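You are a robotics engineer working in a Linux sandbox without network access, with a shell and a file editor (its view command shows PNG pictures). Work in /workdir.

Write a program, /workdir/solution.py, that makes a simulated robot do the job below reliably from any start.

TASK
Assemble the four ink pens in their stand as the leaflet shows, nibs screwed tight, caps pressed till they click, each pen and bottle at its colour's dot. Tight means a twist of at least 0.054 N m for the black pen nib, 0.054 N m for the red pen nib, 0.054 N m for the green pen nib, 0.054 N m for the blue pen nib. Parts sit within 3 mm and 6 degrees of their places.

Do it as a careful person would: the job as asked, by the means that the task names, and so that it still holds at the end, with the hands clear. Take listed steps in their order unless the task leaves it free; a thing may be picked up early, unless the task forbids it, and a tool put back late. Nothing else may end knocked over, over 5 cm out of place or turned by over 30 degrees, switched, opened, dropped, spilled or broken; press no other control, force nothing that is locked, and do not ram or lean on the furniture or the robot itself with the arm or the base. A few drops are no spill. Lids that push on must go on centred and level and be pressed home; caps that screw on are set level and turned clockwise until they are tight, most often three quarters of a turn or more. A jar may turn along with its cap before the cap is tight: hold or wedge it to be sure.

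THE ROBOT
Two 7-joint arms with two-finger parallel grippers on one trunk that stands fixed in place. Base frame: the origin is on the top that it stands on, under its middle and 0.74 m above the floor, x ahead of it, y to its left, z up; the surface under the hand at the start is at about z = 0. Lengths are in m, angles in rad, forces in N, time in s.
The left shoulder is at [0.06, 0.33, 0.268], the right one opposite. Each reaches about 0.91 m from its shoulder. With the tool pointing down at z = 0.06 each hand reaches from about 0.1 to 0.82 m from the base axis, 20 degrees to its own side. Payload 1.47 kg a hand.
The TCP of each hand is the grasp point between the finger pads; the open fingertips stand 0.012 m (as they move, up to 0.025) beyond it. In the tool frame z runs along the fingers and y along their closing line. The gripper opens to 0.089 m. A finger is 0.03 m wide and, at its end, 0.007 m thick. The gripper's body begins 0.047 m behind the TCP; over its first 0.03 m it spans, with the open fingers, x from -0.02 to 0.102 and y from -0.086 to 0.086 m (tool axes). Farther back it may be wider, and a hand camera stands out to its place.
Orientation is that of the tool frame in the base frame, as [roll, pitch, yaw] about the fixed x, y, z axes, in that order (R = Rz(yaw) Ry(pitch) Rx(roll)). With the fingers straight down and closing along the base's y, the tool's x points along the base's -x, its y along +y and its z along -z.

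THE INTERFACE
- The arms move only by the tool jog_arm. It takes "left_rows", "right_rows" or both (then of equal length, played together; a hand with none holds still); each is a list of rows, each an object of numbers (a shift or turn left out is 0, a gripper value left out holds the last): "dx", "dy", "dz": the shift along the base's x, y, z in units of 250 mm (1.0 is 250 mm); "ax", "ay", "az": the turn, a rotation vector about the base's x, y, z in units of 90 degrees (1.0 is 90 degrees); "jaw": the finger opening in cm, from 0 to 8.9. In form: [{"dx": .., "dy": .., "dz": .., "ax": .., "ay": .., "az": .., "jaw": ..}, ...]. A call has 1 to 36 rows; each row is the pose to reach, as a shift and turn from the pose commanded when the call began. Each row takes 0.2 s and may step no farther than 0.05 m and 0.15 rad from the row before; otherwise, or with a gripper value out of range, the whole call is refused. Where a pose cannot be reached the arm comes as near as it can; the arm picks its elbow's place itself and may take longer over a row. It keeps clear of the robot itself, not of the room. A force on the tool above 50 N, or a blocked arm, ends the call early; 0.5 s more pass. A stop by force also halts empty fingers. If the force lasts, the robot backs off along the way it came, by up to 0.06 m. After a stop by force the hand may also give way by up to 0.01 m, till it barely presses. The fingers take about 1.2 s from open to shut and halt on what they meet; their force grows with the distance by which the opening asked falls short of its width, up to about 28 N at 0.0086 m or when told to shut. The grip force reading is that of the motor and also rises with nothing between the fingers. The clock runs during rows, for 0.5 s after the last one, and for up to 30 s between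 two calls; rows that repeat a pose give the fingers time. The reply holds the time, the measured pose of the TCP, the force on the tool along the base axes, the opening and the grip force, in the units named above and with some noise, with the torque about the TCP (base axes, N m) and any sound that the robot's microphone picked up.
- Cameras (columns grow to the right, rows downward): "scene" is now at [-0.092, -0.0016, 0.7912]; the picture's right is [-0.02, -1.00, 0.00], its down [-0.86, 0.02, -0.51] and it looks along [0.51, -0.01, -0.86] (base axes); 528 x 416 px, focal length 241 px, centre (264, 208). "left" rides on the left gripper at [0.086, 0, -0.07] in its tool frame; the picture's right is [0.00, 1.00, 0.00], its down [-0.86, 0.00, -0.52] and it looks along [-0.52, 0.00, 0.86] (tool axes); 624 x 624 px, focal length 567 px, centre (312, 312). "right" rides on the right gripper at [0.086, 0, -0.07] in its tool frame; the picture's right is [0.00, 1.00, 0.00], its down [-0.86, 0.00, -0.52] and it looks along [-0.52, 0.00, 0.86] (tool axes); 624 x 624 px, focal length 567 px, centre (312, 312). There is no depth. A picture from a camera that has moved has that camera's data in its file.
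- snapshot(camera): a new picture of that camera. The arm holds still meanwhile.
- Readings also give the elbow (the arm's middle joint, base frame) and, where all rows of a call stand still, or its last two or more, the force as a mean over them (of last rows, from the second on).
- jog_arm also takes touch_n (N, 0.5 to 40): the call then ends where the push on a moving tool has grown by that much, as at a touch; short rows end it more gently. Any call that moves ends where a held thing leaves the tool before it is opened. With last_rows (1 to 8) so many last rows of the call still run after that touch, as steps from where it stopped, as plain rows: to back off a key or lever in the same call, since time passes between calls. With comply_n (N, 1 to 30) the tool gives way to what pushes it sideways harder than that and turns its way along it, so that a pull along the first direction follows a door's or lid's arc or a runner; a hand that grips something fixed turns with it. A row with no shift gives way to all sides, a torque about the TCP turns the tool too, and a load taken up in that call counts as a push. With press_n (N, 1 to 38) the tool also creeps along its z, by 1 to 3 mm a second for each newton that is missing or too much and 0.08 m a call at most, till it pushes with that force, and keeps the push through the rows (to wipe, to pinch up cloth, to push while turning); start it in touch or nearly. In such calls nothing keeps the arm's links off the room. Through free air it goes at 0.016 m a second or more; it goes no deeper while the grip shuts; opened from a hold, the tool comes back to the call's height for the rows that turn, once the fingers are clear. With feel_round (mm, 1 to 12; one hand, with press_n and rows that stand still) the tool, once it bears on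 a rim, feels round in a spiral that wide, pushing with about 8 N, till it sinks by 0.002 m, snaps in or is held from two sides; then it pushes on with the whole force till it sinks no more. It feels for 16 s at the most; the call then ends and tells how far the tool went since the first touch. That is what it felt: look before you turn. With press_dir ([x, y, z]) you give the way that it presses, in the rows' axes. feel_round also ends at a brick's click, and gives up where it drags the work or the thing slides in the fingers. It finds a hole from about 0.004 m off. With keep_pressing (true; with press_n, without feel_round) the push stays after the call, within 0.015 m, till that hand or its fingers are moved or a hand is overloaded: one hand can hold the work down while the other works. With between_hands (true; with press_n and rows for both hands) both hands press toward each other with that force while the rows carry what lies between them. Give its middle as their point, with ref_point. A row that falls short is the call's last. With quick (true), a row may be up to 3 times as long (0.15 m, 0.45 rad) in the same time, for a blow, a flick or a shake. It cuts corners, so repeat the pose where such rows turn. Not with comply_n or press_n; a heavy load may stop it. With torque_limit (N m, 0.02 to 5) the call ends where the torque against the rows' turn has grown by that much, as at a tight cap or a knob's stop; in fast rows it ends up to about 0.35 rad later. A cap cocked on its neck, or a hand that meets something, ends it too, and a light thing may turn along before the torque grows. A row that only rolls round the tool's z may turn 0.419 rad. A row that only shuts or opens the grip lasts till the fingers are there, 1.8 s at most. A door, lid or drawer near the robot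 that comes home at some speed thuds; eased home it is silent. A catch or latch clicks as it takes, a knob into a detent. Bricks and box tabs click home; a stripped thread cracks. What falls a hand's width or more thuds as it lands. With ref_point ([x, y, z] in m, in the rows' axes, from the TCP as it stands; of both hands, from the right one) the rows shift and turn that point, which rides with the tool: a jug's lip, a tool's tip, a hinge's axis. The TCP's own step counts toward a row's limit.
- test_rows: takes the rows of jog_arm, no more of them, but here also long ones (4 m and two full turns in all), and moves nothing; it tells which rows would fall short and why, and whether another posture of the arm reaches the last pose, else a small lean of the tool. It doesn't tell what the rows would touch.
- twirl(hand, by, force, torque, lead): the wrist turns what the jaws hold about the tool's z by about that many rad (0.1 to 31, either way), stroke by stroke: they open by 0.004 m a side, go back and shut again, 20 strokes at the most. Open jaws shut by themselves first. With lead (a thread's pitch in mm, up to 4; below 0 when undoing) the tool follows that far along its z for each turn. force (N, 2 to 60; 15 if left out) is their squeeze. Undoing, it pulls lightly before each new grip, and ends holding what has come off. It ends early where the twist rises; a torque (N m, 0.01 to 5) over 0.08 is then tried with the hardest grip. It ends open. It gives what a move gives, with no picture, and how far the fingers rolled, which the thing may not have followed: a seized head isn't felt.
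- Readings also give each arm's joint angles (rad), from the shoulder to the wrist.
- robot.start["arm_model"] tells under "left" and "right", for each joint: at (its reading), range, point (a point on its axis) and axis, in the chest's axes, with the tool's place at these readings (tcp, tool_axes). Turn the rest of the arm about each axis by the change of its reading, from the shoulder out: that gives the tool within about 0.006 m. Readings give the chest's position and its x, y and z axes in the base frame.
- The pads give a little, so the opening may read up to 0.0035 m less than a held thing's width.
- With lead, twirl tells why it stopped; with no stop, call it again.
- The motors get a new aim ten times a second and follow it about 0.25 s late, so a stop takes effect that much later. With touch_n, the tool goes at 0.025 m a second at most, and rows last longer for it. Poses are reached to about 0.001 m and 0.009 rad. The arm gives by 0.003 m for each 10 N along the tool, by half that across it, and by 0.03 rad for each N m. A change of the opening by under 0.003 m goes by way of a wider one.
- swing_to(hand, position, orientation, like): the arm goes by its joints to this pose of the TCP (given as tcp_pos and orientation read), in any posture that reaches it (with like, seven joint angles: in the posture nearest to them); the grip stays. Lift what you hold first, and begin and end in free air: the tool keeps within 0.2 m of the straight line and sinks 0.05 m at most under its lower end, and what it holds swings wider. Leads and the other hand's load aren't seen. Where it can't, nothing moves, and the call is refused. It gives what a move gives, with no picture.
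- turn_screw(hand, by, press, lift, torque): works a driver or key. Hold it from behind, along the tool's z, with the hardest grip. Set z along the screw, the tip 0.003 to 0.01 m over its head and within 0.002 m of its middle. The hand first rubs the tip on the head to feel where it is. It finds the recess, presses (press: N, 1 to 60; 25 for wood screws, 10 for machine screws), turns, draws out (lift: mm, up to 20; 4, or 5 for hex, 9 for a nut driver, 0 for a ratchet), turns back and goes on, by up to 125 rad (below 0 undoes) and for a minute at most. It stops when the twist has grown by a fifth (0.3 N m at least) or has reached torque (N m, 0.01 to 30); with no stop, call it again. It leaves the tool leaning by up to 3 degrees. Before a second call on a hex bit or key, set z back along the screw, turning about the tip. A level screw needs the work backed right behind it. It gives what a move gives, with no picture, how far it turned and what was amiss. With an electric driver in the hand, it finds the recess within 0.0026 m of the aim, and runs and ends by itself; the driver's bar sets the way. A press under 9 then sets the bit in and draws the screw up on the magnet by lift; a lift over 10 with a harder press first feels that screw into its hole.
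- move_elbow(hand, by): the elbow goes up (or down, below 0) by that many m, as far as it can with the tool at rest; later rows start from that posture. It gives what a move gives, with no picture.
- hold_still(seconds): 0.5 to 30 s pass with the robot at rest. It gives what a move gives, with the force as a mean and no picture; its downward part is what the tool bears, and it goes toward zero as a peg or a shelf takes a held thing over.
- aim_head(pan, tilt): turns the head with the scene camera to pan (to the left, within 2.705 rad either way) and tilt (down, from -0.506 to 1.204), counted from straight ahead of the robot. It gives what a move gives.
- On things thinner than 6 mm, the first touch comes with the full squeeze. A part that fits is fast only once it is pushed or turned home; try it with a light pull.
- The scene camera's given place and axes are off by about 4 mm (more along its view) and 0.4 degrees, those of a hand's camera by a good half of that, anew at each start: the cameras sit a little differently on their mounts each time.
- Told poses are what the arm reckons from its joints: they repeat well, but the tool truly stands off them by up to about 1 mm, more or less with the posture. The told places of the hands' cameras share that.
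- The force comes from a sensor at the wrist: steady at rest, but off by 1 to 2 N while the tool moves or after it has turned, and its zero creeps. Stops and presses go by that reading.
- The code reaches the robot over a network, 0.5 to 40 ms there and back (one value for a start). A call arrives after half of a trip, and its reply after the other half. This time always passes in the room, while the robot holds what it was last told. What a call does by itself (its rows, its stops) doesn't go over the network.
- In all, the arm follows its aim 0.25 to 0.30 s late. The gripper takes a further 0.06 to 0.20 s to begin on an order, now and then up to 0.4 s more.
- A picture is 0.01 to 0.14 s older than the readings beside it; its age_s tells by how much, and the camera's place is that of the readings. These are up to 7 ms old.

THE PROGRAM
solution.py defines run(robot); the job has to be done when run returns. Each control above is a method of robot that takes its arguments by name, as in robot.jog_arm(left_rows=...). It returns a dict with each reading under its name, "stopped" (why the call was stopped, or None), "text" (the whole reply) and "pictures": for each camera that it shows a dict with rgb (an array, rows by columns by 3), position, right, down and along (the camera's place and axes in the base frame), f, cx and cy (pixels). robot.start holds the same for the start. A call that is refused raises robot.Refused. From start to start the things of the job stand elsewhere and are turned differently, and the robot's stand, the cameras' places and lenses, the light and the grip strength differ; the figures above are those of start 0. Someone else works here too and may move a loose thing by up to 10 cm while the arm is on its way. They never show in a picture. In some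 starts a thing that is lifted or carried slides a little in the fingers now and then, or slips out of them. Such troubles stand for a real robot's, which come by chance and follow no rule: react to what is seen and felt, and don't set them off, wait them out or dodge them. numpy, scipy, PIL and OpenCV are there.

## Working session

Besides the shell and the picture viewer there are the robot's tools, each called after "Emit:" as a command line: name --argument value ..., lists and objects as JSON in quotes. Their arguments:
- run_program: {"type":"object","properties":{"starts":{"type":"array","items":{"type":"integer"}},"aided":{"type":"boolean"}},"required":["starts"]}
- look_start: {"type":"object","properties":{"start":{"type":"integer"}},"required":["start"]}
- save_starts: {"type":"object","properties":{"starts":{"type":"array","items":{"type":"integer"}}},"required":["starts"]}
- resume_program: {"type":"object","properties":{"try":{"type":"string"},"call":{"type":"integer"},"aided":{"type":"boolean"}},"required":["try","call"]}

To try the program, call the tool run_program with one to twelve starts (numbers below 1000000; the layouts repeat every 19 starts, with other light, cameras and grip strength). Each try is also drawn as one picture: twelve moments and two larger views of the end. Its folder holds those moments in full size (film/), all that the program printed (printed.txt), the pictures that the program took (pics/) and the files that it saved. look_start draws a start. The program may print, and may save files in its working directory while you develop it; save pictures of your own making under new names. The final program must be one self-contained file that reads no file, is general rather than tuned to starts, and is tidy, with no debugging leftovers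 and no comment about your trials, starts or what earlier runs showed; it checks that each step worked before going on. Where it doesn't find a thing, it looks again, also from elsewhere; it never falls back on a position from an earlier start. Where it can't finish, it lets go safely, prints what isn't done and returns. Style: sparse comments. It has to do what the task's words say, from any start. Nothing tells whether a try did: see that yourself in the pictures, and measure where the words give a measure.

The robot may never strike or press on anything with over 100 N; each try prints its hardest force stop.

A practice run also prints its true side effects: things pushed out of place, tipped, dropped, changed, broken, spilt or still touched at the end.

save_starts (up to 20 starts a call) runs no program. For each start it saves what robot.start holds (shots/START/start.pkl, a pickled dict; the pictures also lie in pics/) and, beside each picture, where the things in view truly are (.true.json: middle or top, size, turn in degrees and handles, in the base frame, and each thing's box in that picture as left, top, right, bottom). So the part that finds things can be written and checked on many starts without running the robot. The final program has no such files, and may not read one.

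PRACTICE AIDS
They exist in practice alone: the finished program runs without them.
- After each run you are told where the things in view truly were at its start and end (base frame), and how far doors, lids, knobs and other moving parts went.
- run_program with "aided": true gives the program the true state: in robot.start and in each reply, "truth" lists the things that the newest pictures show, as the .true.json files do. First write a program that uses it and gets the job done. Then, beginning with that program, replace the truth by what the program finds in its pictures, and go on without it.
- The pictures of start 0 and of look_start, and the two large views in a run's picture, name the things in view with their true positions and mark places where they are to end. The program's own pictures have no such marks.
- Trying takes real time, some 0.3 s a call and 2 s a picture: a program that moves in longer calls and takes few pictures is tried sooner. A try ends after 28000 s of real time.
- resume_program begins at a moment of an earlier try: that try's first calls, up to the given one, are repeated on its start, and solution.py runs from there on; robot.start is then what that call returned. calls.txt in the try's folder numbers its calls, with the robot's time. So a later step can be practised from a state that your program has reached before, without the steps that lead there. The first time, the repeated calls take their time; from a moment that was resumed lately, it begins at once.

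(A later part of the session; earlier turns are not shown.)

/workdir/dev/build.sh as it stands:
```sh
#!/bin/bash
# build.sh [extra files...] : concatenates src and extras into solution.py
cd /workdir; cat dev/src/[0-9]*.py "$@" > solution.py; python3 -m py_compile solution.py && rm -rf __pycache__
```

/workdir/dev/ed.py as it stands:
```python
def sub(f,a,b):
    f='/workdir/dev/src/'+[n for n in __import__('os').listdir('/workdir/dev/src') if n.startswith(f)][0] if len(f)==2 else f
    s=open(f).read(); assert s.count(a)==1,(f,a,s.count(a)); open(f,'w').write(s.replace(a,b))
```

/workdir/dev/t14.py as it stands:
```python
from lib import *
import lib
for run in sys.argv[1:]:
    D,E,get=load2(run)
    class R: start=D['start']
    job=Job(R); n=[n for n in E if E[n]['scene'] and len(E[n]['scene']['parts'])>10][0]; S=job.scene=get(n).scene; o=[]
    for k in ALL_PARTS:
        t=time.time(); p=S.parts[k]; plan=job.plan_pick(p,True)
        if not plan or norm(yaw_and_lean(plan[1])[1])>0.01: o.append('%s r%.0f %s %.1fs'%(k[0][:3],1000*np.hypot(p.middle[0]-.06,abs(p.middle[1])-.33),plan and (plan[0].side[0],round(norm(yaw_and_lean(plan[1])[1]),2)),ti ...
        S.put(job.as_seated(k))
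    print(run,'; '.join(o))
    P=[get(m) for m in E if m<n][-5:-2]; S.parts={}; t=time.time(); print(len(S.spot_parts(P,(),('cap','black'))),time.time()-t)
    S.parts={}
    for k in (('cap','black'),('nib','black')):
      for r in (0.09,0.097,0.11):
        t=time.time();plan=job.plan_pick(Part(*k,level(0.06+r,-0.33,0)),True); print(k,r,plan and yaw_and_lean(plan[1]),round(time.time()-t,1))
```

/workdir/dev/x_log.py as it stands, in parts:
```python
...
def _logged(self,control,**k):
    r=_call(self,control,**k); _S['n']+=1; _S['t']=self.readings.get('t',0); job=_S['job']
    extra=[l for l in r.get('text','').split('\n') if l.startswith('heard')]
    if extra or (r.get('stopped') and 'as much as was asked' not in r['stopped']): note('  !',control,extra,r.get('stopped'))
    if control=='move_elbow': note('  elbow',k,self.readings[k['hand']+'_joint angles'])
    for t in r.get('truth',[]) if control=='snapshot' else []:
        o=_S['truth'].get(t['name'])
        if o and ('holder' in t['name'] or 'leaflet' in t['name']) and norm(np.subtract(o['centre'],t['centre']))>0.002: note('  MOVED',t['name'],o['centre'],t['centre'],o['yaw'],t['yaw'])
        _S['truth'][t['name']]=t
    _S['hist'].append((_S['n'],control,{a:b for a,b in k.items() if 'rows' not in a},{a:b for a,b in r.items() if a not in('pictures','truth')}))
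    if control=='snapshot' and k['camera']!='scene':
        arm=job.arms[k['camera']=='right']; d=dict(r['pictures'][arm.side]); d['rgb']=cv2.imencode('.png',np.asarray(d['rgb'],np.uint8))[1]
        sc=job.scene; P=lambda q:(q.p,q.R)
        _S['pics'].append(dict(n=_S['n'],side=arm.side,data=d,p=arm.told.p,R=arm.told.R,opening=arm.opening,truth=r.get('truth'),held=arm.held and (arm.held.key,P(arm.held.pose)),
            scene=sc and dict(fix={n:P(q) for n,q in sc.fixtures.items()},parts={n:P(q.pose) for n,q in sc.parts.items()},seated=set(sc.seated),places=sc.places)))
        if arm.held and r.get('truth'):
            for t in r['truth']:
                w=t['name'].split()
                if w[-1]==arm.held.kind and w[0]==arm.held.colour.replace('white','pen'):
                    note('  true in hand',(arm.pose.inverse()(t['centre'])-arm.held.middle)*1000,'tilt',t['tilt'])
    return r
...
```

View /workdir/runs/012_start0

```text
226M	/workdir/runs/012_start0
24K	/workdir/runs/012_start0/calls.txt
2.3M	/workdir/runs/012_start0/film
1.2M	/workdir/runs/012_start0/film.png
228K	/workdir/runs/012_start0/film/00_0s.png
188K	/workdir/runs/012_start0/film/01_50s.png
188K	/workdir/runs/012_start0/film/02_99s.png
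192K	/workdir/runs/012_start0/film/03_159s.png
180K	/workdir/runs/012_start0/film/04_251s.png
188K	/workdir/runs/012_start0/film/05_447s.png
188K	/workdir/runs/012_start0/film/06_788s.png
188K	/workdir/runs/012_start0/film/07_1082s.png
188K	/workdir/runs/012_start0/film/08_1337s.png
184K	/workdir/runs/012_start0/film/09_1648s.png
196K	/workdir/runs/012_start0/film/10_1927s.png
228K	/workdir/runs/012_start0/film/11_2255s.png
36K	/workdir/runs/012_start0/log.txt
223M	/workdir/runs/012_start0/pics
4.0K	/workdir/runs/012_start0/pics/000_left.json
576K	/workdir/runs/012_start0/pics/000_left.png
4.0K	/workdir/runs/012_start0/pics/000_right.json
452K	/workdir/runs/012_start0/pics/000_right.png
4.0K	/workdir/runs/012_start0/pics/000_scene.json
288K	/workdir/runs/012_start0/pics/000_scene.png
4.0K	/workdir/runs/012_start0/pics/005_left.json
536K	/workdir/runs/012_start0/pics/005_left.png
4.0K	/workdir/runs/012_start0/pics/009_left.json
588K	/workdir/runs/012_start0/pics/009_left.png
4.0K	/workdir/runs/012_start0/pics/011_left.json
552K	/workdir/runs/012_start0/pics/011_left.png
4.0K	/workdir/runs/012_start0/pics/013_left.json
540K	/workdir/runs/012_start0/pics/013_left.png
4.0K	/workdir/runs/012_start0/pics/016_left.json
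536K	/workdir/runs/012_start0/pics/016_left.png
4.0K	/workdir/runs/012_start0/pics/018_left.json
536K	/workdir/runs/012_start0/pics/018_left.png
4.0K	/workdir/runs/012_start0/pics/021_left.json
528K	/workdir/runs/012_start0/pics/021_left.png
4.0K	/workdir/runs/012_start0/pics/023_left.json
528K	/workdir/runs/012_start0/pics/023_left.png
4.0K	/workdir/runs/012_start0/pics/027_left.json
544K	/workdir/runs/012_start0/pics/027_left.png
4.0K	/workdir/runs/012_start0/pics/030_left.json
544K	/workdir/runs/012_start0/pics/030_left.png
4.0K	/workdir/runs/012_start0/pics/033_left.json
548K	/workdir/runs/012_start0/pics/033_left.png
4.0K	/workdir/runs/012_start0/pics/037_right.json
460K	/workdir/runs/012_start0/pics/037_right.png
4.0K	/workdir/runs/012_start0/pics/039_right.json
452K	/workdir/runs/012_start0/pics/039_right.png
4.0K	/workdir/runs/012_start0/pics/042_right.json
452K	/workdir/runs/012_start0/pics/042_right.png
4.0K	/workdir/runs/012_start0/pics/044_right.json
448K	/workdir/runs/012_start0/pics/044_right.png
4.0K	/workdir/runs/012_start0/pics/046_right.json
444K	/workdir/runs/012_start0/pics/046_right.png
4.0K	/workdir/runs/012_start0/pics/049_right.json
456K	/workdir/runs/012_start0/pics/049_right.png
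4.0K	/workdir/runs/012_start0/pics/052_right.json
456K	/workdir/runs/012_start0/pics/052_right.png
4.0K	/workdir/runs/012_start0/pics/055_right.json
468K	/workdir/runs/012_start0/pics/055_right.png
4.0K	/workdir/runs/012_start0/pics/057_right.json
484K	/workdir/runs/012_start0/pics/057_right.png
4.0K	/workdir/runs/012_start0/pics/060_right.json
504K	/workdir/runs/012_start0/pics/060_right.png
4.0K	/workdir/runs/012_start0/pics/064_left.json
544K	/workdir/runs/012_start0/pics/064_left.png
4.0K	/workdir/runs/012_start0/pics/072_left.json
540K	/workdir/runs/012_start0/pics/072_left.png
4.0K	/workdir/runs/012_start0/pics/078_left.json
544K	/workdir/runs/012_start0/pics/078_left.png
4.0K	/workdir/runs/012_start0/pics/080_left.json
524K	/workdir/runs/012_start0/pics/080_left.png
4.0K	/workdir/runs/012_start0/pics/091_left.json
572K	/workdir/runs/012_start0/pics/091_left.png
4.0K	/workdir/runs/012_start0/pics/094_left.json
536K	/workdir/runs/012_start0/pics/094_left.png
4.0K	/workdir/runs/012_start0/pics/097_left.json
552K	/workdir/runs/012_start0/pics/097_left.png
4.0K	/workdir/runs/012_start0/pics/099_left.json
564K	/workdir/runs/012_start0/pics/099_left.png
4.0K	/workdir/runs/012_start0/pics/1001_left.json
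528K	/workdir/runs/012_start0/pics/1001_left.png
4.0K	/workdir/runs/012_start0/pics/1003_left.json
528K	/workdir/runs/012_start0/pics/1003_left.png
4.0K	/workdir/runs/012_start0/pics/1007_right.json
448K	/workdir/runs/012_start0/pics/1007_right.png
4.0K	/workdir/runs/012_start0/pics/1009_right.json
464K	/workdir/runs/012_start0/pics/1009_right.png
4.0K	/workdir/runs/012_start0/pics/1011_right.json
452K	/workdir/runs/012_start0/pics/1011_right.png
4.0K	/workdir/runs/012_start0/pics/1014_right.json
452K	/workdir/runs/012_start0/pics/1014_right.png
4.0K	/workdir/runs/012_start0/pics/1016_right.json
452K	/workdir/runs/012_start0/pics/1016_right.png
4.0K	/workdir/runs/012_start0/pics/1018_right.json
460K	/workdir/runs/012_start0/pics/1018_right.png
4.0K	/workdir/runs/012_start0/pics/101_left.json
552K	/workdir/runs/012_start0/pics/101_left.png
4.0K	/workdir/runs/012_start0/pics/1020_right.json
436K	/workdir/runs/012_start0/pics/1020_right.png
4.0K	/workdir/runs/012_start0/pics/1022_right.json
436K	/workdir/runs/012_start0/pics/1022_right.png
4.0K	/workdir/runs/012_start0/pics/1024_right.json
436K	/workdir/runs/012_start0/pics/1024_right.png
4.0K	/workdir/runs/012_start0/pics/1026_right.json
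444K	/workdir/runs/012_start0/pics/1026_right.png
4.0K	/workdir/runs/012_start0/pics/1028_right.json
436K	/workdir/runs/012_start0/pics/1028_right.png
4.0K	/workdir/runs/012_start0/pics/1030_right.json
448K	/workdir/runs/012_start0/pics/1030_right.png
4.0K	/workdir/runs/012_start0/pics/1033_left.json
560K	/workdir/runs/012_start0/pics/1033_left.png
4.0K	/workdir/runs/012_start0/pics/1035_left.json
556K	/workdir/runs/012_start0/pics/1035_left.png
4.0K	/workdir/runs/012_start0/pics/1037_left.json
532K	/workdir/runs/012_start0/pics/1037_left.png
4.0K	/workdir/runs/012_start0/pics/1039_left.json
544K	/workdir/runs/012_start0/pics/1039_left.png
4.0K	/workdir/runs/012_start0/pics/1042_left.json
556K	/workdir/runs/012_start0/pics/1042_left.png
4.0K	/workdir/runs/012_start0/pics/1044_left.json
536K	/workdir/runs/012_start0/pics/1044_left.png
4.0K	/workdir/runs/012_start0/pics/1046_left.json
532K	/workdir/runs/012_start0/pics/1046_left.png
4.0K	/workdir/runs/012_start0/pics/1048_left.json
536K	/workdir/runs/012_start0/pics/1048_left.png
4.0K	/workdir/runs/012_start0/pics/104_left.json
536K	/workdir/runs/012_start0/pics/104_left.png
4.0K	/workdir/runs/012_start0/pics/1050_left.json
536K	/workdir/runs/012_start0/pics/1050_left.png
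4.0K	/workdir/runs/012_start0/pics/1052_left.json
556K	/workdir/runs/012_start0/pics/1052_left.png
4.0K	/workdir/runs/012_start0/pics/1054_left.json
560K	/workdir/runs/012_start0/pics/1054_left.png
4.0K	/workdir/runs/012_start0/pics/1056_left.json
564K	/workdir/runs/012_start0/pics/1056_left.png
4.0K	/workdir/runs/012_start0/pics/1058_left.json
544K	/workdir/runs/012_start0/pics/1058_left.png
4.0K	/workdir/runs/012_start0/pics/1060_left.json
540K	/workdir/runs/012_start0/pics/1060_left.png
4.0K	/workdir/runs/012_start0/pics/1062_left.json
548K	/workdir/runs/012_start0/pics/1062_left.png
4.0K	/workdir/runs/012_start0/pics/1064_left.json
576K	/workdir/runs/012_start0/pics/1064_left.png
4.0K	/workdir/runs/012_start0/pics/1066_left.json
568K	/workdir/runs/012_start0/pics/1066_left.png
4.0K	/workdir/runs/012_start0/pics/1068_left.json
564K	/workdir/runs/012_start0/pics/1068_left.png
4.0K	/workdir/runs/012_start0/pics/1071_left.json
520K	/workdir/runs/012_start0/pics/1071_left.png
4.0K	/workdir/runs/012_start0/pics/1073_left.json
524K	/workdir/runs/012_start0/pics/1073_left.png
4.0K	/workdir/runs/012_start0/pics/1076_left.json
532K	/workdir/runs/012_start0/pics/1076_left.png
4.0K	/workdir/runs/012_start0/pics/1078_left.json
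524K	/workdir/runs/012_start0/pics/1078_left.png
4.0K	/workdir/runs/012_start0/pics/1080_left.json
524K	/workdir/runs/012_start0/pics/1080_left.png
4.0K	/workdir/runs/012_start0/pics/1082_left.json
532K	/workdir/runs/012_start0/pics/1082_left.png
4.0K	/workdir/runs/012_start0/pics/1085_right.json
448K	/workdir/runs/012_start0/pics/1085_right.png
< truncated lines 165-736 >
4.0K	/workdir/runs/012_start0/pics/829_left.json
536K	/workdir/runs/012_start0/pics/829_left.png
4.0K	/workdir/runs/012_start0/pics/831_left.json
544K	/workdir/runs/012_start0/pics/831_left.png
4.0K	/workdir/runs/012_start0/pics/833_left.json
572K	/workdir/runs/012_start0/pics/833_left.png
4.0K	/workdir/runs/012_start0/pics/835_left.json
584K	/workdir/runs/012_start0/pics/835_left.png
4.0K	/workdir/runs/012_start0/pics/837_left.json
580K	/workdir/runs/012_start0/pics/837_left.png
4.0K	/workdir/runs/012_start0/pics/840_left.json
528K	/workdir/runs/012_start0/pics/840_left.png
4.0K	/workdir/runs/012_start0/pics/843_left.json
528K	/workdir/runs/012_start0/pics/843_left.png
4.0K	/workdir/runs/012_start0/pics/846_left.json
524K	/workdir/runs/012_start0/pics/846_left.png
4.0K	/workdir/runs/012_start0/pics/848_left.json
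520K	/workdir/runs/012_start0/pics/848_left.png
4.0K	/workdir/runs/012_start0/pics/850_left.json
532K	/workdir/runs/012_start0/pics/850_left.png
4.0K	/workdir/runs/012_start0/pics/852_left.json
532K	/workdir/runs/012_start0/pics/852_left.png
4.0K	/workdir/runs/012_start0/pics/855_right.json
452K	/workdir/runs/012_start0/pics/855_right.png
4.0K	/workdir/runs/012_start0/pics/857_right.json
464K	/workdir/runs/012_start0/pics/857_right.png
4.0K	/workdir/runs/012_start0/pics/859_right.json
452K	/workdir/runs/012_start0/pics/859_right.png
4.0K	/workdir/runs/012_start0/pics/861_right.json
456K	/workdir/runs/012_start0/pics/861_right.png
4.0K	/workdir/runs/012_start0/pics/863_right.json
464K	/workdir/runs/012_start0/pics/863_right.png
4.0K	/workdir/runs/012_start0/pics/865_right.json
452K	/workdir/runs/012_start0/pics/865_right.png
4.0K	/workdir/runs/012_start0/pics/867_right.json
436K	/workdir/runs/012_start0/pics/867_right.png
4.0K	/workdir/runs/012_start0/pics/869_right.json
444K	/workdir/runs/012_start0/pics/869_right.png
4.0K	/workdir/runs/012_start0/pics/871_right.json
440K	/workdir/runs/012_start0/pics/871_right.png
4.0K	/workdir/runs/012_start0/pics/873_right.json
432K	/workdir/runs/012_start0/pics/873_right.png
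4.0K	/workdir/runs/012_start0/pics/875_right.json
440K	/workdir/runs/012_start0/pics/875_right.png
4.0K	/workdir/runs/012_start0/pics/877_right.json
444K	/workdir/runs/012_start0/pics/877_right.png
4.0K	/workdir/runs/012_start0/pics/881_left.json
556K	/workdir/runs/012_start0/pics/881_left.png
4.0K	/workdir/runs/012_start0/pics/883_left.json
556K	/workdir/runs/012_start0/pics/883_left.png
4.0K	/workdir/runs/012_start0/pics/885_left.json
532K	/workdir/runs/012_start0/pics/885_left.png
4.0K	/workdir/runs/012_start0/pics/887_left.json
544K	/workdir/runs/012_start0/pics/887_left.png
4.0K	/workdir/runs/012_start0/pics/889_left.json
560K	/workdir/runs/012_start0/pics/889_left.png
4.0K	/workdir/runs/012_start0/pics/891_left.json
540K	/workdir/runs/012_start0/pics/891_left.png
4.0K	/workdir/runs/012_start0/pics/893_left.json
536K	/workdir/runs/012_start0/pics/893_left.png
4.0K	/workdir/runs/012_start0/pics/896_left.json
544K	/workdir/runs/012_start0/pics/896_left.png
4.0K	/workdir/runs/012_start0/pics/898_left.json
540K	/workdir/runs/012_start0/pics/898_left.png
4.0K	/workdir/runs/012_start0/pics/900_left.json
568K	/workdir/runs/012_start0/pics/900_left.png
4.0K	/workdir/runs/012_start0/pics/902_left.json
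588K	/workdir/runs/012_start0/pics/902_left.png
4.0K	/workdir/runs/012_start0/pics/904_left.json
560K	/workdir/runs/012_start0/pics/904_left.png
4.0K	/workdir/runs/012_start0/pics/906_left.json
540K	/workdir/runs/012_start0/pics/906_left.png
4.0K	/workdir/runs/012_start0/pics/908_left.json
544K	/workdir/runs/012_start0/pics/908_left.png
4.0K	/workdir/runs/012_start0/pics/910_left.json
548K	/workdir/runs/012_start0/pics/910_left.png
4.0K	/workdir/runs/012_start0/pics/912_left.json
568K	/workdir/runs/012_start0/pics/912_left.png
4.0K	/workdir/runs/012_start0/pics/914_left.json
584K	/workdir/runs/012_start0/pics/914_left.png
4.0K	/workdir/runs/012_start0/pics/916_left.json
576K	/workdir/runs/012_start0/pics/916_left.png
4.0K	/workdir/runs/012_start0/pics/918_left.json
524K	/workdir/runs/012_start0/pics/918_left.png
4.0K	/workdir/runs/012_start0/pics/920_left.json
520K	/workdir/runs/012_start0/pics/920_left.png
4.0K	/workdir/runs/012_start0/pics/922_left.json
524K	/workdir/runs/012_start0/pics/922_left.png
4.0K	/workdir/runs/012_start0/pics/924_left.json
520K	/workdir/runs/012_start0/pics/924_left.png
4.0K	/workdir/runs/012_start0/pics/926_left.json
528K	/workdir/runs/012_start0/pics/926_left.png
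4.0K	/workdir/runs/012_start0/pics/928_left.json
520K	/workdir/runs/012_start0/pics/928_left.png
4.0K	/workdir/runs/012_start0/pics/931_right.json
448K	/workdir/runs/012_start0/pics/931_right.png
4.0K	/workdir/runs/012_start0/pics/933_right.json
464K	/workdir/runs/012_start0/pics/933_right.png
4.0K	/workdir/runs/012_start0/pics/935_right.json
452K	/workdir/runs/012_start0/pics/935_right.png
4.0K	/workdir/runs/012_start0/pics/937_right.json
452K	/workdir/runs/012_start0/pics/937_right.png
4.0K	/workdir/runs/012_start0/pics/939_right.json
456K	/workdir/runs/012_start0/pics/939_right.png
4.0K	/workdir/runs/012_start0/pics/941_right.json
456K	/workdir/runs/012_start0/pics/941_right.png
4.0K	/workdir/runs/012_start0/pics/943_right.json
440K	/workdir/runs/012_start0/pics/943_right.png
4.0K	/workdir/runs/012_start0/pics/945_right.json
448K	/workdir/runs/012_start0/pics/945_right.png
4.0K	/workdir/runs/012_start0/pics/947_right.json
444K	/workdir/runs/012_start0/pics/947_right.png
4.0K	/workdir/runs/012_start0/pics/949_right.json
436K	/workdir/runs/012_start0/pics/949_right.png
4.0K	/workdir/runs/012_start0/pics/952_right.json
440K	/workdir/runs/012_start0/pics/952_right.png
4.0K	/workdir/runs/012_start0/pics/954_right.json
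440K	/workdir/runs/012_start0/pics/954_right.png
4.0K	/workdir/runs/012_start0/pics/957_left.json
560K	/workdir/runs/012_start0/pics/957_left.png
4.0K	/workdir/runs/012_start0/pics/959_left.json
556K	/workdir/runs/012_start0/pics/959_left.png
4.0K	/workdir/runs/012_start0/pics/961_left.json
536K	/workdir/runs/012_start0/pics/961_left.png
4.0K	/workdir/runs/012_start0/pics/963_left.json
540K	/workdir/runs/012_start0/pics/963_left.png
4.0K	/workdir/runs/012_start0/pics/965_left.json
560K	/workdir/runs/012_start0/pics/965_left.png
4.0K	/workdir/runs/012_start0/pics/967_left.json
540K	/workdir/runs/012_start0/pics/967_left.png
4.0K	/workdir/runs/012_start0/pics/969_left.json
540K	/workdir/runs/012_start0/pics/969_left.png
4.0K	/workdir/runs/012_start0/pics/971_left.json
536K	/workdir/runs/012_start0/pics/971_left.png
4.0K	/workdir/runs/012_start0/pics/973_left.json
544K	/workdir/runs/012_start0/pics/973_left.png
4.0K	/workdir/runs/012_start0/pics/975_left.json
556K	/workdir/runs/012_start0/pics/975_left.png
4.0K	/workdir/runs/012_start0/pics/977_left.json
556K	/workdir/runs/012_start0/pics/977_left.png
4.0K	/workdir/runs/012_start0/pics/979_left.json
568K	/workdir/runs/012_start0/pics/979_left.png
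4.0K	/workdir/runs/012_start0/pics/981_left.json
548K	/workdir/runs/012_start0/pics/981_left.png
4.0K	/workdir/runs/012_start0/pics/983_left.json
532K	/workdir/runs/012_start0/pics/983_left.png
4.0K	/workdir/runs/012_start0/pics/985_left.json
548K	/workdir/runs/012_start0/pics/985_left.png
4.0K	/workdir/runs/012_start0/pics/987_left.json
572K	/workdir/runs/012_start0/pics/987_left.png
4.0K	/workdir/runs/012_start0/pics/989_left.json
588K	/workdir/runs/012_start0/pics/989_left.png
4.0K	/workdir/runs/012_start0/pics/991_left.json
576K	/workdir/runs/012_start0/pics/991_left.png
4.0K	/workdir/runs/012_start0/pics/993_left.json
524K	/workdir/runs/012_start0/pics/993_left.png
4.0K	/workdir/runs/012_start0/pics/995_left.json
524K	/workdir/runs/012_start0/pics/995_left.png
4.0K	/workdir/runs/012_start0/pics/997_left.json
524K	/workdir/runs/012_start0/pics/997_left.png
4.0K	/workdir/runs/012_start0/pics/999_left.json
520K	/workdir/runs/012_start0/pics/999_left.png
4.0K	/workdir/runs/012_start0/printed.txt
88K	/workdir/runs/012_start0/solution.py
```

```bash
cd /workdir/dev && python3 - <<'E'
from ed import sub
sub('60','for post in posts for z in np.arange(0, 0.35, 0.012)])','for post in posts for z in np.arange(0, 0.32, 0.012)])')
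E
python3 t14.py 013_start4 013_start3; df -h /workdir | tail -1; du -sh /workdir/runs; ./build.sh dev/x_log.py
```

```text
013_start4 bar r219 ('l', 0.25) 0.1s; bar r117 ('l', 0.5) 0.1s; bar r167 ('l', 0.25) 0.1s; car r166 ('l', 0.25) 0.2s; car r115 ('l', 0.5) 0.1s; car r218 ('l', 0.25) 0.1s; nib r208 ('r', 0.25) 0.5s; nib r129 ('r', 0.5) 0.6s; nib r103 ('r', 0.75) 0.6s; cap r166 ('r', 0.5) 0.3s; cap r166 ('r', 0.5) 0.4s; cap r235 ('r', 0.25) 0.2s
9 2.190709114074707
('cap', 'black') 0.09 None 0.6
('cap', 'black') 0.097 (3.141592653589793, array([ 0.  ,  0.75, -0.  ])) 0.3
('cap', 'black') 0.11 (-2.356194490192345, array([-0.53,  0.53,  0.  ])) 0.4
('nib', 'black') 0.09 None 0.6
('nib', 'black') 0.097 None 0.7
('nib', 'black') 0.11 (-2.356194490192345, array([-0.53,  0.53,  0.  ])) 0.5
013_start3 bar r195 ('l', 0.25) 0.1s; nib r214 ('r', 0.25) 0.5s; nib r173 ('r', 0.5) 1.0s; cap r145 ('r', 0.5) 0.5s
9 1.793215036392212
('cap', 'black') 0.09 (3.141592653589793, array([ 0.  ,  0.75, -0.  ])) 0.3
('cap', 'black') 0.097 (3.141592653589793, array([ 0.  ,  0.75, -0.  ])) 0.3
('cap', 'black') 0.11 (3.141592653589793, array([ 0. ,  0.5, -0. ])) 0.4
('nib', 'black') 0.09 None 0.6
('nib', 'black') 0.097 (3.141592653589793, array([ 0. ,  0.5, -0. ])) 0.4
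('nib', 'black') 0.11 (3.141592653589793, array([ 0. ,  0.5, -0. ])) 0.4
/dev/vda        252G  2.8G   79G   4% /
1.4G	/workdir/runs
```

```bash
cd /workdir/dev && python3 - <<'E'
from ed import sub
sub('/workdir/dev/x_log.py',"    extra=[l for l","    if _S['t']>_S.get('limit',2200): raise SystemExit('dev time limit')\n    extra=[l for l")
E
./build.sh dev/x_log.py
```

```text
(no output)
```

Emit:
run_program --starts '[4,16,0,10,8,14]' --aided true

```text
start 4: the program ran to its end; ended at 1453 s after 790 calls; force stops 0; side effects: none; picture: runs/015_start4/film.png
truly, at the start (base frame, m): black pen barrel middle [0.265, 0.253, 0.048], turned -119.0 degrees; red pen barrel middle [0.311, 0.228, 0.048], turned -119.0 degrees; green pen barrel middle [0.174, 0.303, 0.048], turned -119.0 degrees; blue pen barrel middle [0.22, 0.278, 0.048], turned -119.0 degrees; sepia ink bottle middle [0.294, -0.193, 0.032], turned -46.0 degrees; pen cleaner bottle middle [0.299, -0.031, 0.032], turned -94.0 degrees; black pen nib middle [0.37, -0.358, 0.021], turned -11.0 degrees; black pen cap middle [0.123, -0.483, 0.024], turned -179.0 degrees; red pen cap middle [0.199, -0.421, 0.036], turned -90.0 degrees; green pen cap middle [0.251, -0.467, 0.024], turned -74.0 degrees; blue pen cap middle [0.37, -0.452, 0.024], turned 63.0 degrees; leaflet middle [0.506, -0.109, 0.133], turned -97.0 degrees; nib holder middle [0.225, -0.395, 0.011], turned -90.0 degrees; barrel holder middle [0.23, 0.242, 0.013], turned -119.0 degrees
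truly, at the end (base frame, m): black pen barrel middle [0.206, -0.002, 0.048], turned 148.0 degrees; black ink cartridge middle [0.206, -0.002, 0.066], turned -171.0 degrees; red pen barrel middle [0.206, -0.054, 0.048], turned 30.0 degrees; red ink cartridge middle [0.206, -0.054, 0.066], turned -171.0 degrees; green pen barrel middle [0.206, -0.106, 0.048], turned -152.0 degrees; green ink cartridge middle [0.206, -0.106, 0.066], turned 78.0 degrees; blue pen barrel middle [0.206, -0.158, 0.048], turned -150.0 degrees; blue ink cartridge middle [0.206, -0.158, 0.066], turned -180.0 degrees; sepia ink bottle middle [0.294, -0.193, 0.032], turned -46.0 degrees; pen cleaner bottle middle [0.299, -0.031, 0.032], turned -94.0 degrees; black pen cap middle [0.206, -0.002, 0.11], turned 10.0 degrees; red pen cap middle [0.206, -0.054, 0.111], turned 54.0 degrees; green pen cap middle [0.206, -0.106, 0.11], turned 106.0 degrees; blue pen cap middle [0.206, -0.158, 0.111], turned -117.0 degrees; barrel holder middle [0.23, 0.242, 0.013], turned -119.0 degrees; nib holder middle [0.225, -0.395, 0.011], turned -90.0 degrees
Not done: red cap, blue cap, sepia bottle, white bottle

start 16: the program ran to its end; ended at 1318 s after 635 calls; force stops 0; side effects: none; picture: runs/015_start16/film.png
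truly, at the start (base frame, m): black pen barrel middle [0.285, 0.405, 0.048], turned -78.0 degrees; red pen barrel middle [0.336, 0.415, 0.048], turned -78.0 degrees; green pen barrel middle [0.183, 0.383, 0.048], turned -78.0 degrees; blue pen barrel middle [0.234, 0.394, 0.048], turned -78.0 degrees; sepia ink bottle middle [0.35, -0.097, 0.032], turned -144.0 degrees; pen cleaner bottle middle [0.333, 0.152, 0.032], turned -96.0 degrees; black pen cap middle [0.157, -0.321, 0.024], turned -97.0 degrees; red pen cap middle [0.282, -0.358, 0.024], turned 166.0 degrees; green pen cap middle [0.301, -0.321, 0.036], turned -90.0 degrees; blue pen nib middle [0.195, -0.299, 0.033], turned -93.0 degrees; blue pen cap middle [0.391, -0.397, 0.024], turned -71.0 degrees; leaflet middle [0.557, 0.079, 0.133], turned -102.0 degrees; barrel holder middle [0.265, 0.374, 0.013], turned -78.0 degrees; nib holder middle [0.275, -0.295, 0.011], turned -90.0 degrees
truly, at the end (base frame, m): black pen barrel middle [0.256, 0.098, 0.048], turned 29.0 degrees; black ink cartridge middle [0.261, 0.15, 0.032], turned -175.0 degrees; red pen barrel middle [0.256, 0.046, 0.048], turned 147.0 degrees; red ink cartridge middle [0.257, 0.046, 0.066], turned 178.0 degrees; green pen barrel middle [0.256, -0.006, 0.048], turned 150.0 degrees; green ink cartridge middle [0.256, -0.006, 0.066], turned -180.0 degrees; blue pen barrel middle [0.256, -0.058, 0.048], turned 147.0 degrees; blue ink cartridge middle [0.256, -0.058, 0.066], turned -65.0 degrees; sepia ink bottle middle [0.35, -0.097, 0.032], turned -144.0 degrees; pen cleaner bottle middle [0.333, 0.152, 0.032], turned -96.0 degrees; black pen cap middle [0.256, 0.098, 0.11], turned -3.0 degrees; red pen cap middle [0.256,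 0.046, 0.11], turned -142.0 degrees; green pen cap middle [0.256, -0.006, 0.111], turned 61.0 degrees; blue pen cap middle [0.256, -0.058, 0.11], turned 115.0 degrees; barrel holder middle [0.264, 0.374, 0.013], turned -78.0 degrees; nib holder middle [0.275, -0.295, 0.011], turned -90.0 degrees
Not done: green cap, sepia bottle, white bottle

start 0: the program ran to its end; ended at 1107 s after 448 calls; force stops 0; side effects: none; picture: runs/015_start0/film.png
truly, at the start (base frame, m): black pen barrel middle [0.33, 0.325, 0.048], turned -106.0 degrees; black ink cartridge middle [0.266, 0.29, 0.044], turned -106.0 degrees; red pen barrel middle [0.38, 0.31, 0.048], turned -106.0 degrees; red ink cartridge middle [0.216, 0.305, 0.044], turned -106.0 degrees; green pen barrel middle [0.231, 0.354, 0.048], turned -106.0 degrees; green ink cartridge middle [0.366, 0.26, 0.044], turned -106.0 degrees; blue pen barrel middle [0.281, 0.34, 0.048], turned -106.0 degrees; blue ink cartridge middle [0.316, 0.275, 0.044], turned -106.0 degrees; sepia ink bottle middle [0.355, -0.149, 0.032], turned 148.0 degrees; pen cleaner bottle middle [0.398, 0.048, 0.032], turned 14.0 degrees; black pen nib middle [0.505, -0.3, 0.033], turned -33.0 degrees; black pen cap middle [0.291, -0.314, 0.01], turned 82.0 degrees; red pen nib middle [0.449, -0.266, 0.033], turned -98.0 degrees; red pen cap middle [0.414, -0.35, 0.024], turned 29.0 degrees; green pen nib middle [0.364, -0.288, 0.033], turned -177.0 degrees; green pen cap middle [0.344, -0.398, 0.024], turned -158.0 degrees
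truly, at the end (base frame, m): black pen barrel middle [0.306, 0.098, 0.048], turned -92.0 degrees; red pen barrel middle [0.306, 0.046, 0.048], turned -153.0 degrees; green pen barrel middle [0.306, -0.006, 0.048], turned -153.0 degrees; blue pen barrel middle [0.306, -0.058, 0.048], turned -152.0 degrees; sepia ink bottle middle [0.306, 0.156, 0.038], turned -143.0 degrees; pen cleaner bottle middle [0.306, -0.116, 0.038], turned -89.0 degrees; black pen cap middle [0.306, 0.098, 0.11], turned 176.0 degrees; red pen cap middle [0.306, 0.046, 0.11], turned -148.0 degrees; green pen cap middle [0.306, -0.006, 0.11], turned 23.0 degrees; blue pen cap middle [0.306, -0.058, 0.11], turned -98.0 degrees; barrel holder middle [0.298, 0.307, 0.013], turned -106.0 degrees; nib holder middle [0.42, -0.288, 0.011], turned -98.0 degrees
The pens are assembled and the bottles are in place.

start 10: the program crashed; ended at 1394 s after 600 calls; force stops 0; side effects: ip black barrel is still touched; picture: runs/015_start10/film.png
truly, at the start (base frame, m): black pen barrel middle [0.323, 0.275, 0.048], turned -87.0 degrees; red pen barrel middle [0.375, 0.278, 0.048], turned -87.0 degrees; green pen barrel middle [0.219, 0.27, 0.048], turned -87.0 degrees; blue pen barrel middle [0.271, 0.272, 0.048], turned -87.0 degrees; sepia ink bottle middle [0.385, -0.301, 0.032], turned 2.0 degrees; pen cleaner bottle middle [0.403, 0.054, 0.032], turned -119.0 degrees; black pen nib middle [0.349, -0.308, 0.007], turned 150.0 degrees; red pen cap middle [0.288, -0.48, 0.01], turned 3.0 degrees; green pen cap middle [0.326, -0.51, 0.024], turned -32.0 degrees; blue pen cap middle [0.358, -0.438, 0.036], turned 13.0 degrees; leaflet middle [0.605, -0.162, 0.133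], turned -85.0 degrees; barrel holder middle [0.299, 0.248, 0.013], turned -87.0 degrees; nib holder middle [0.311, -0.404, 0.011], turned -86.0 degrees
truly, at the end (base frame, m): black pen barrel middle [0.305, -0.003, 0.211], turned 0.0 degrees; red pen barrel middle [0.306, -0.054, 0.048], turned 150.0 degrees; green pen barrel middle [0.306, -0.106, 0.048], turned 147.0 degrees; blue pen barrel middle [0.306, -0.158, 0.048], turned 147.0 degrees; sepia ink bottle middle [0.385, -0.301, 0.032], turned 2.0 degrees; pen cleaner bottle middle [0.404, 0.054, 0.032], turned -119.0 degrees; black pen nib middle [0.304, -0.003, 0.27], turned 127.0 degrees; black pen cap middle [0.347, 0.083, 0.01], turned 176.0 degrees; red pen cap middle [0.306, -0.054, 0.11], turned 169.0 degrees; green pen cap middle [0.306, -0.106, 0.11], turned 153.0 degrees; blue pen cap middle [0.306, -0.158, 0.11], turned 119.0 degrees; barrel holder middle [0.298, 0.248, 0.013], turned -87.0 degrees; nib holder middle [0.312, -0.404, 0.011], turned -86.0 degrees; leaflet middle [0.605, -0.162, 0.133], turned -85.0 degrees
Traceback (most recent call last):
  File "solution.py", line 1894, in work
    all(self.step(kind) for kind in SEATS)
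    ~~~^^^^^^^^^^^^^^^^^^^^^^^^^^^^^^^^^^^
  File "solution.py", line 1894, in <genexpr>
    all(self.step(kind) for kind in SEATS)
        ~~~~~~~~~^^^^^^
  File "solution.py", line 1888, in step
    self.install(key, round_)
    ~~~~~~~~~~~~^^^^^^^^^^^^^
  File "solution.py", line 1882, in install
    raise Trouble(f"the {key[1]} {key[0]} cannot be put down")
<run_path>.Trouble: the black cap cannot be put down

During handling of the above exception, another exception occurred:

Traceback (most recent call last):
  File "solution.py", line 1953, in run
    try: job.work()
         ~~~~~~~~^^
  File "solution.py", line 1898, in work
    print(trouble)
    ~~~~~^^^^^^^^^
  File "solution.py", line 1950, in print
    if k or a[0].startswith(('Not','The')): _print(*a,**k)
            ^^^^^^^^^^^^^^^
AttributeError: 'Trouble' object has no attribute 'startswith'

start 8: the program ran to its end; ended at 908 s after 489 calls; force stops 0; side effects: none; picture: runs/015_start8/film.png
truly, at the start (base frame, m): black pen barrel middle [0.325, 0.405, 0.048], turned -100.0 degrees; red pen barrel middle [0.376, 0.395, 0.048], turned -100.0 degrees; green pen barrel middle [0.222, 0.423, 0.048], turned -100.0 degrees; blue pen barrel middle [0.273, 0.414, 0.048], turned -100.0 degrees; sepia ink bottle middle [0.398, -0.137, 0.032], turned 31.0 degrees; pen cleaner bottle middle [0.407, 0.048, 0.032], turned -59.0 degrees; black pen nib middle [0.367, -0.277, 0.008], turned -68.0 degrees; black pen cap middle [0.267, -0.376, 0.024], turned -108.0 degrees; red pen cap middle [0.311, -0.409, 0.024], turned -173.0 degrees; green pen cap middle [0.352, -0.39, 0.024], turned 140.0 degrees; blue pen nib middle [0.168, -0.286, 0.033], turned 90.0 degrees; blue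 pen cap middle [0.498, -0.344, 0.024], turned 148.0 degrees; barrel holder middle [0.294, 0.384, 0.013], turned -100.0 degrees; leaflet middle [0.616, -0.011, 0.133], turned -100.0 degrees; nib holder middle [0.239, -0.272, 0.011], turned -84.0 degrees
truly, at the end (base frame, m): black pen barrel middle [0.306, 0.098, 0.048], turned -150.0 degrees; red pen barrel middle [0.306, 0.046, 0.048], turned -150.0 degrees; green pen barrel middle [0.306, -0.006, 0.048], turned 150.0 degrees; green ink cartridge middle [0.046, 0.059, 0.004], turned 168.0 degrees; blue pen barrel middle [0.306, -0.058, 0.048], turned -150.0 degrees; sepia ink bottle middle [0.398, -0.137, 0.032], turned 31.0 degrees; pen cleaner bottle middle [0.407, 0.048, 0.032], turned -59.0 degrees; black pen nib middle [0.367, -0.277, 0.008], turned -68.0 degrees; black pen cap middle [0.267, -0.376, 0.024], turned -108.0 degrees; red pen cap middle [0.311, -0.409, 0.024], turned -173.0 degrees; green pen cap middle [0.352, -0.39, 0.024], turned 140.0 degrees; blue pen nib middle [0.168, -0.286, 0.033], turned 90.0 degrees; blue pen cap middle [0.498, -0.344, 0.024], turned 148.0 degrees; barrel holder middle [0.294, 0.384, 0.013], turned -100.0 degrees; nib holder middle [0.239, -0.272, 0.011], turned -84.0 degrees
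Not done: green cartridge, black nib, red nib, green nib, blue nib, black cap, red cap, green cap, blue cap, sepia bottle, white bottle

start 14: the program ran to its end; ended at 1487 s after 796 calls; force stops 0; side effects: none; picture: runs/015_start14/film.png
truly, at the start (base frame, m): black pen barrel middle [0.285, 0.209, 0.048], turned -57.0 degrees; black ink cartridge middle [0.269, 0.137, 0.044], turned -57.0 degrees; red pen barrel middle [0.329, 0.237, 0.048], turned -57.0 degrees; green pen barrel middle [0.197, 0.153, 0.048], turned -57.0 degrees; green ink cartridge middle [0.357, 0.193, 0.044], turned -57.0 degrees; blue pen barrel middle [0.241, 0.181, 0.048], turned -57.0 degrees; blue ink cartridge middle [0.313, 0.165, 0.044], turned -57.0 degrees; sepia ink bottle middle [0.375, -0.266, 0.032], turned -172.0 degrees; pen cleaner bottle middle [0.457, -0.124, 0.032], turned 90.0 degrees; black pen nib middle [0.403, -0.369, 0.033], turned -90.0 degrees; red pen nib middle [0.351, -0.369, 0.033], turned -90.0 degrees; green pen nib middle [0.275, -0.314, 0.007], turned -12.0 degrees; green pen cap middle [0.348, -0.443, 0.036], turned 83.0 degrees; blue pen nib middle [0.239, -0.316, 0.021], turned 174.0 degrees; blue pen cap middle [0.45, -0.454, 0.024], turned 61.0 degrees; leaflet middle [0.624, -0.094, 0.133], turned -92.0 degrees
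truly, at the end (base frame, m): black pen barrel middle [0.306, -0.002, 0.048], turned -32.0 degrees; red pen barrel middle [0.306, -0.054, 0.048], turned 147.0 degrees; red ink cartridge middle [0.306, -0.054, 0.066], turned 178.0 degrees; green pen barrel middle [0.306, -0.106, 0.048], turned -90.0 degrees; green ink cartridge middle [0.306, -0.106, 0.066], turned 180.0 degrees; blue pen barrel middle [0.306, -0.158, 0.048], turned -30.0 degrees; blue ink cartridge middle [0.306, -0.158, 0.066], turned 179.0 degrees; sepia ink bottle middle [0.375, -0.266, 0.032], turned -172.0 degrees; pen cleaner bottle middle [0.457, -0.124, 0.032], turned 90.0 degrees; black pen cap middle [0.306, -0.002, 0.11], turned -66.0 degrees; red pen cap middle [0.306, -0.054, 0.11], turned -135.0 degrees; green pen cap middle [0.306, -0.106, 0.111], turned -95.0 degrees; blue pen cap middle [0.306, -0.158, 0.111], turned -163.0 degrees; nib holder middle [0.324, -0.394, 0.011], turned -90.0 degrees; barrel holder middle [0.277, 0.173, 0.013], turned -57.0 degrees
Not done: green cap, blue cap, sepia bottle, white bottle
```

```bash
cd /workdir; for r in 4 16 0 10 8 14; do echo == $r; grep -E "TROUBLE|MOVED|left the tool|END" runs/015_start$r/log.txt | cut -c1-110; done
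```

```text
== 4
  95  173.0 TROUBLE (barrel blue) the left arm did not arrive (None)
  98  175.3 TROUBLE (barrel blue) the left arm did not arrive (None)
 230  597.7 TROUBLE (nib blue) the hand met something on its way down
 243  620.0 TROUBLE (nib blue) the hand met something on its way down
 321  817.5 TROUBLE (cap red) it did not click
 337  838.3 TROUBLE (cap red) it did not click
 352  858.7 TROUBLE (cap red) it did not click
 367  879.5 TROUBLE (cap red) it did not click
 382  897.9 TROUBLE (cap red) it did not click
 428  975.4 TROUBLE (cap blue) it did not click
 443  994.4 TROUBLE (cap blue) it did not click
 458 1013.6 TROUBLE (cap blue) it did not click
 473 1033.2 TROUBLE (cap blue) it did not click
 488 1053.7 TROUBLE (cap blue) it did not click
 503 1074.4 TROUBLE (cap red) it did not click
 518 1093.8 TROUBLE (cap red) it did not click
 533 1112.7 TROUBLE (cap red) it did not click
 548 1132.5 TROUBLE (cap red) it did not click
 563 1152.9 TROUBLE (cap red) it did not click
 578 1172.6 TROUBLE (cap blue) it did not click
 593 1191.4 TROUBLE (cap blue) it did not click
 608 1210.4 TROUBLE (cap blue) it did not click
 623 1229.9 TROUBLE (cap blue) it did not click
 638 1251.0 TROUBLE (cap blue) it did not click
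 653 1268.5 TROUBLE (cap red) it did not click
 668 1287.6 TROUBLE (cap red) it did not click
 683 1307.6 TROUBLE (cap red) it did not click
 698 1328.9 TROUBLE (cap red) it did not click
 713 1347.0 TROUBLE (cap red) it did not click
 728 1366.2 TROUBLE (cap blue) it did not click
 743 1386.3 TROUBLE (cap blue) it did not click
 758 1407.1 TROUBLE (cap blue) it did not click
 773 1427.4 TROUBLE (cap blue) it did not click
 788 1447.1 TROUBLE (cap blue) it did not click
 790 1452.6 END done 14 real 1734.820 cpu 50.508
== 16
 240  719.7 TROUBLE (cap black) the hand met something on its way down
 253  742.5 TROUBLE (cap black) the hand met something on its way down
 266  765.0 TROUBLE (cap black) the hand met something on its way down
 279  787.3 TROUBLE (cap black) the hand met something on its way down
 292  809.5 TROUBLE (cap black) the hand met something on its way down
 338  882.6 TROUBLE (cap green) it did not click
 353  902.3 TROUBLE (cap green) it did not click
 368  922.6 TROUBLE (cap green) it did not click
 383  942.5 TROUBLE (cap green) it did not click
 398  963.1 TROUBLE (cap green) it did not click
 425 1012.0 TROUBLE (cap black) the hand met something on its way down
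 438 1034.0 TROUBLE (cap black) the hand met something on its way down
 451 1056.8 TROUBLE (cap black) the hand met something on its way down
 497 1131.5 TROUBLE (cap green) it did not click
 512 1150.8 TROUBLE (cap green) it did not click
 527 1171.5 TROUBLE (cap green) it did not click
 542 1190.3 TROUBLE (cap green) it did not click
 558 1211.0 TROUBLE (cap green) it did not click
 573 1232.2 TROUBLE (cap green) it did not click
 588 1253.6 TROUBLE (cap green) it did not click
 603 1274.8 TROUBLE (cap green) it did not click
 618 1294.2 TROUBLE (cap green) it did not click
 633 1312.8 TROUBLE (cap green) it did not click
 635 1317.5 END done 15 real 1524.705 cpu 49.979
== 0
 240  718.8 TROUBLE (cap black) it had to be moved first
 258  751.4 TROUBLE (cap black) it had to be moved first
 275  782.7 TROUBLE (cap black) it had to be moved first
 292  813.8 TROUBLE (cap black) it had to be moved first
 310  857.3 TROUBLE (cap black) it had to be moved first
 422 1053.6 TROUBLE (bottle white) it is no longer where it was
 448 1106.6 END done 18 real 1255.577 cpu 38.809
== 10
 163  294.7 TROUBLE (nib black) it had to be moved first
 275  764.8 TROUBLE (cap black) it does not go in
 288  784.0 TROUBLE (cap black) it is not in its seat
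 302  810.7 TROUBLE (cap black) the hand met something on its way down
 314  831.6 TROUBLE (cap black) the hand met something on its way down
 322  841.8 TROUBLE (cap black) the right arm has no clear way
 324  850.6 TROUBLE (cap red) it is no longer where it was
 343  889.4 TROUBLE (cap red) it had to be moved first
 417 1012.7 TROUBLE (cap black) there is no room to get at it
 478 1136.7 TROUBLE (cap black) it is not in its seat
 501 1185.7 TROUBLE (cap black) it had to be moved first
 527 1238.3 TROUBLE (cap black) it is not in its seat
 560 1305.9 TROUBLE (cap black) it is not in its seat
 571 1329.5 TROUBLE (cap black) the left arm has no clear way
 589 1375.6 TROUBLE (cap black) the left arm has no clear way
 591 1379.2 TROUBLE (cap black) the left arm has no clear way
 595 1388.7 TROUBLE (cap black) it cannot be made out in the fingers
 597 1391.5 TROUBLE (cap black) the left arm has no clear way
 598 1392.4 TROUBLE (cap black) there is no free spot to set it down on
 599 1393.1 TROUBLE (cap black) there is no free spot to set it down on
 600 1393.9 END done 15 real 1585.490 cpu 74.451
== 8
 148  257.7 TROUBLE (cartridge green) it is not in its seat
 195  347.7 TROUBLE (cartridge green) it is no longer where it was
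 260  471.4 TROUBLE (cartridge green) it is no longer where it was
 287  525.5 TROUBLE (cartridge green) it is no longer where it was
 312  580.7 TROUBLE (cartridge green) it is no longer where it was
 345  648.9 TROUBLE (cartridge green) the left arm did not arrive (None)
 362  678.3 TROUBLE (cartridge green) the left arm did not arrive (None)
 379  708.4 TROUBLE (cartridge green) the left arm did not arrive (None)
 396  738.5 TROUBLE (cartridge green) the left arm did not arrive (None)
 413  768.7 TROUBLE (cartridge green) the left arm did not arrive (None)
 430  799.0 TROUBLE (cartridge green) the left arm did not arrive (None)
 440  819.2 TROUBLE (cartridge green) the left arm did not arrive (None)
 451  841.1 TROUBLE (cartridge green) the left arm did not arrive (None)
 468  870.9 TROUBLE (cartridge green) the left arm did not arrive (None)
 485  900.7 TROUBLE (cartridge green) the left arm did not arrive (None)
 488  908.0 END done 7 real 1027.734 cpu 82.743
== 14
 203  506.0 TROUBLE (nib green) the fingers did not close on it
 211  518.2 TROUBLE (nib green) there is no room to get at it
 218  529.8 TROUBLE (nib green) there is no room to get at it
 226  542.0 TROUBLE (nib green) there is no room to get at it
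 232  551.9 TROUBLE (nib green) there is no room to get at it
 350  887.4 TROUBLE (cap green) it did not click
 365  906.9 TROUBLE (cap green) it did not click
 380  926.4 TROUBLE (cap green) it did not click
 395  946.2 TROUBLE (cap green) it did not click
 410  965.7 TROUBLE (cap green) it did not click
 434 1003.3 TROUBLE (cap blue) it did not click
 449 1022.8 TROUBLE (cap blue) it did not click
 464 1042.1 TROUBLE (cap blue) it did not click
 479 1061.6 TROUBLE (cap blue) it did not click
 494 1081.7 TROUBLE (cap blue) it did not click
 509 1102.5 TROUBLE (cap green) it did not click
 524 1122.6 TROUBLE (cap green) it did not click
 539 1143.8 TROUBLE (cap green) it did not click
 554 1162.0 TROUBLE (cap green) it did not click
 569 1181.1 TROUBLE (cap green) it did not click
 584 1200.8 TROUBLE (cap blue) it did not click
 599 1219.9 TROUBLE (cap blue) it did not click
 614 1239.5 TROUBLE (cap blue) it did not click
 629 1258.5 TROUBLE (cap blue) it did not click
 644 1279.0 TROUBLE (cap blue) it did not click
 659 1297.8 TROUBLE (cap green) it did not click
 674 1319.1 TROUBLE (cap green) it did not click
 689 1340.2 TROUBLE (cap green) it did not click
 704 1361.0 TROUBLE (cap green) it did not click
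 719 1384.1 TROUBLE (cap green) it did not click
 734 1402.4 TROUBLE (cap blue) it did not click
 749 1422.5 TROUBLE (cap blue) it did not click
 764 1444.1 TROUBLE (cap blue) it did not click
 779 1462.0 TROUBLE (cap blue) it did not click
 794 1482.8 TROUBLE (cap blue) it did not click
 796 1487.0 END done 14 real 1734.838 cpu 56.557
```

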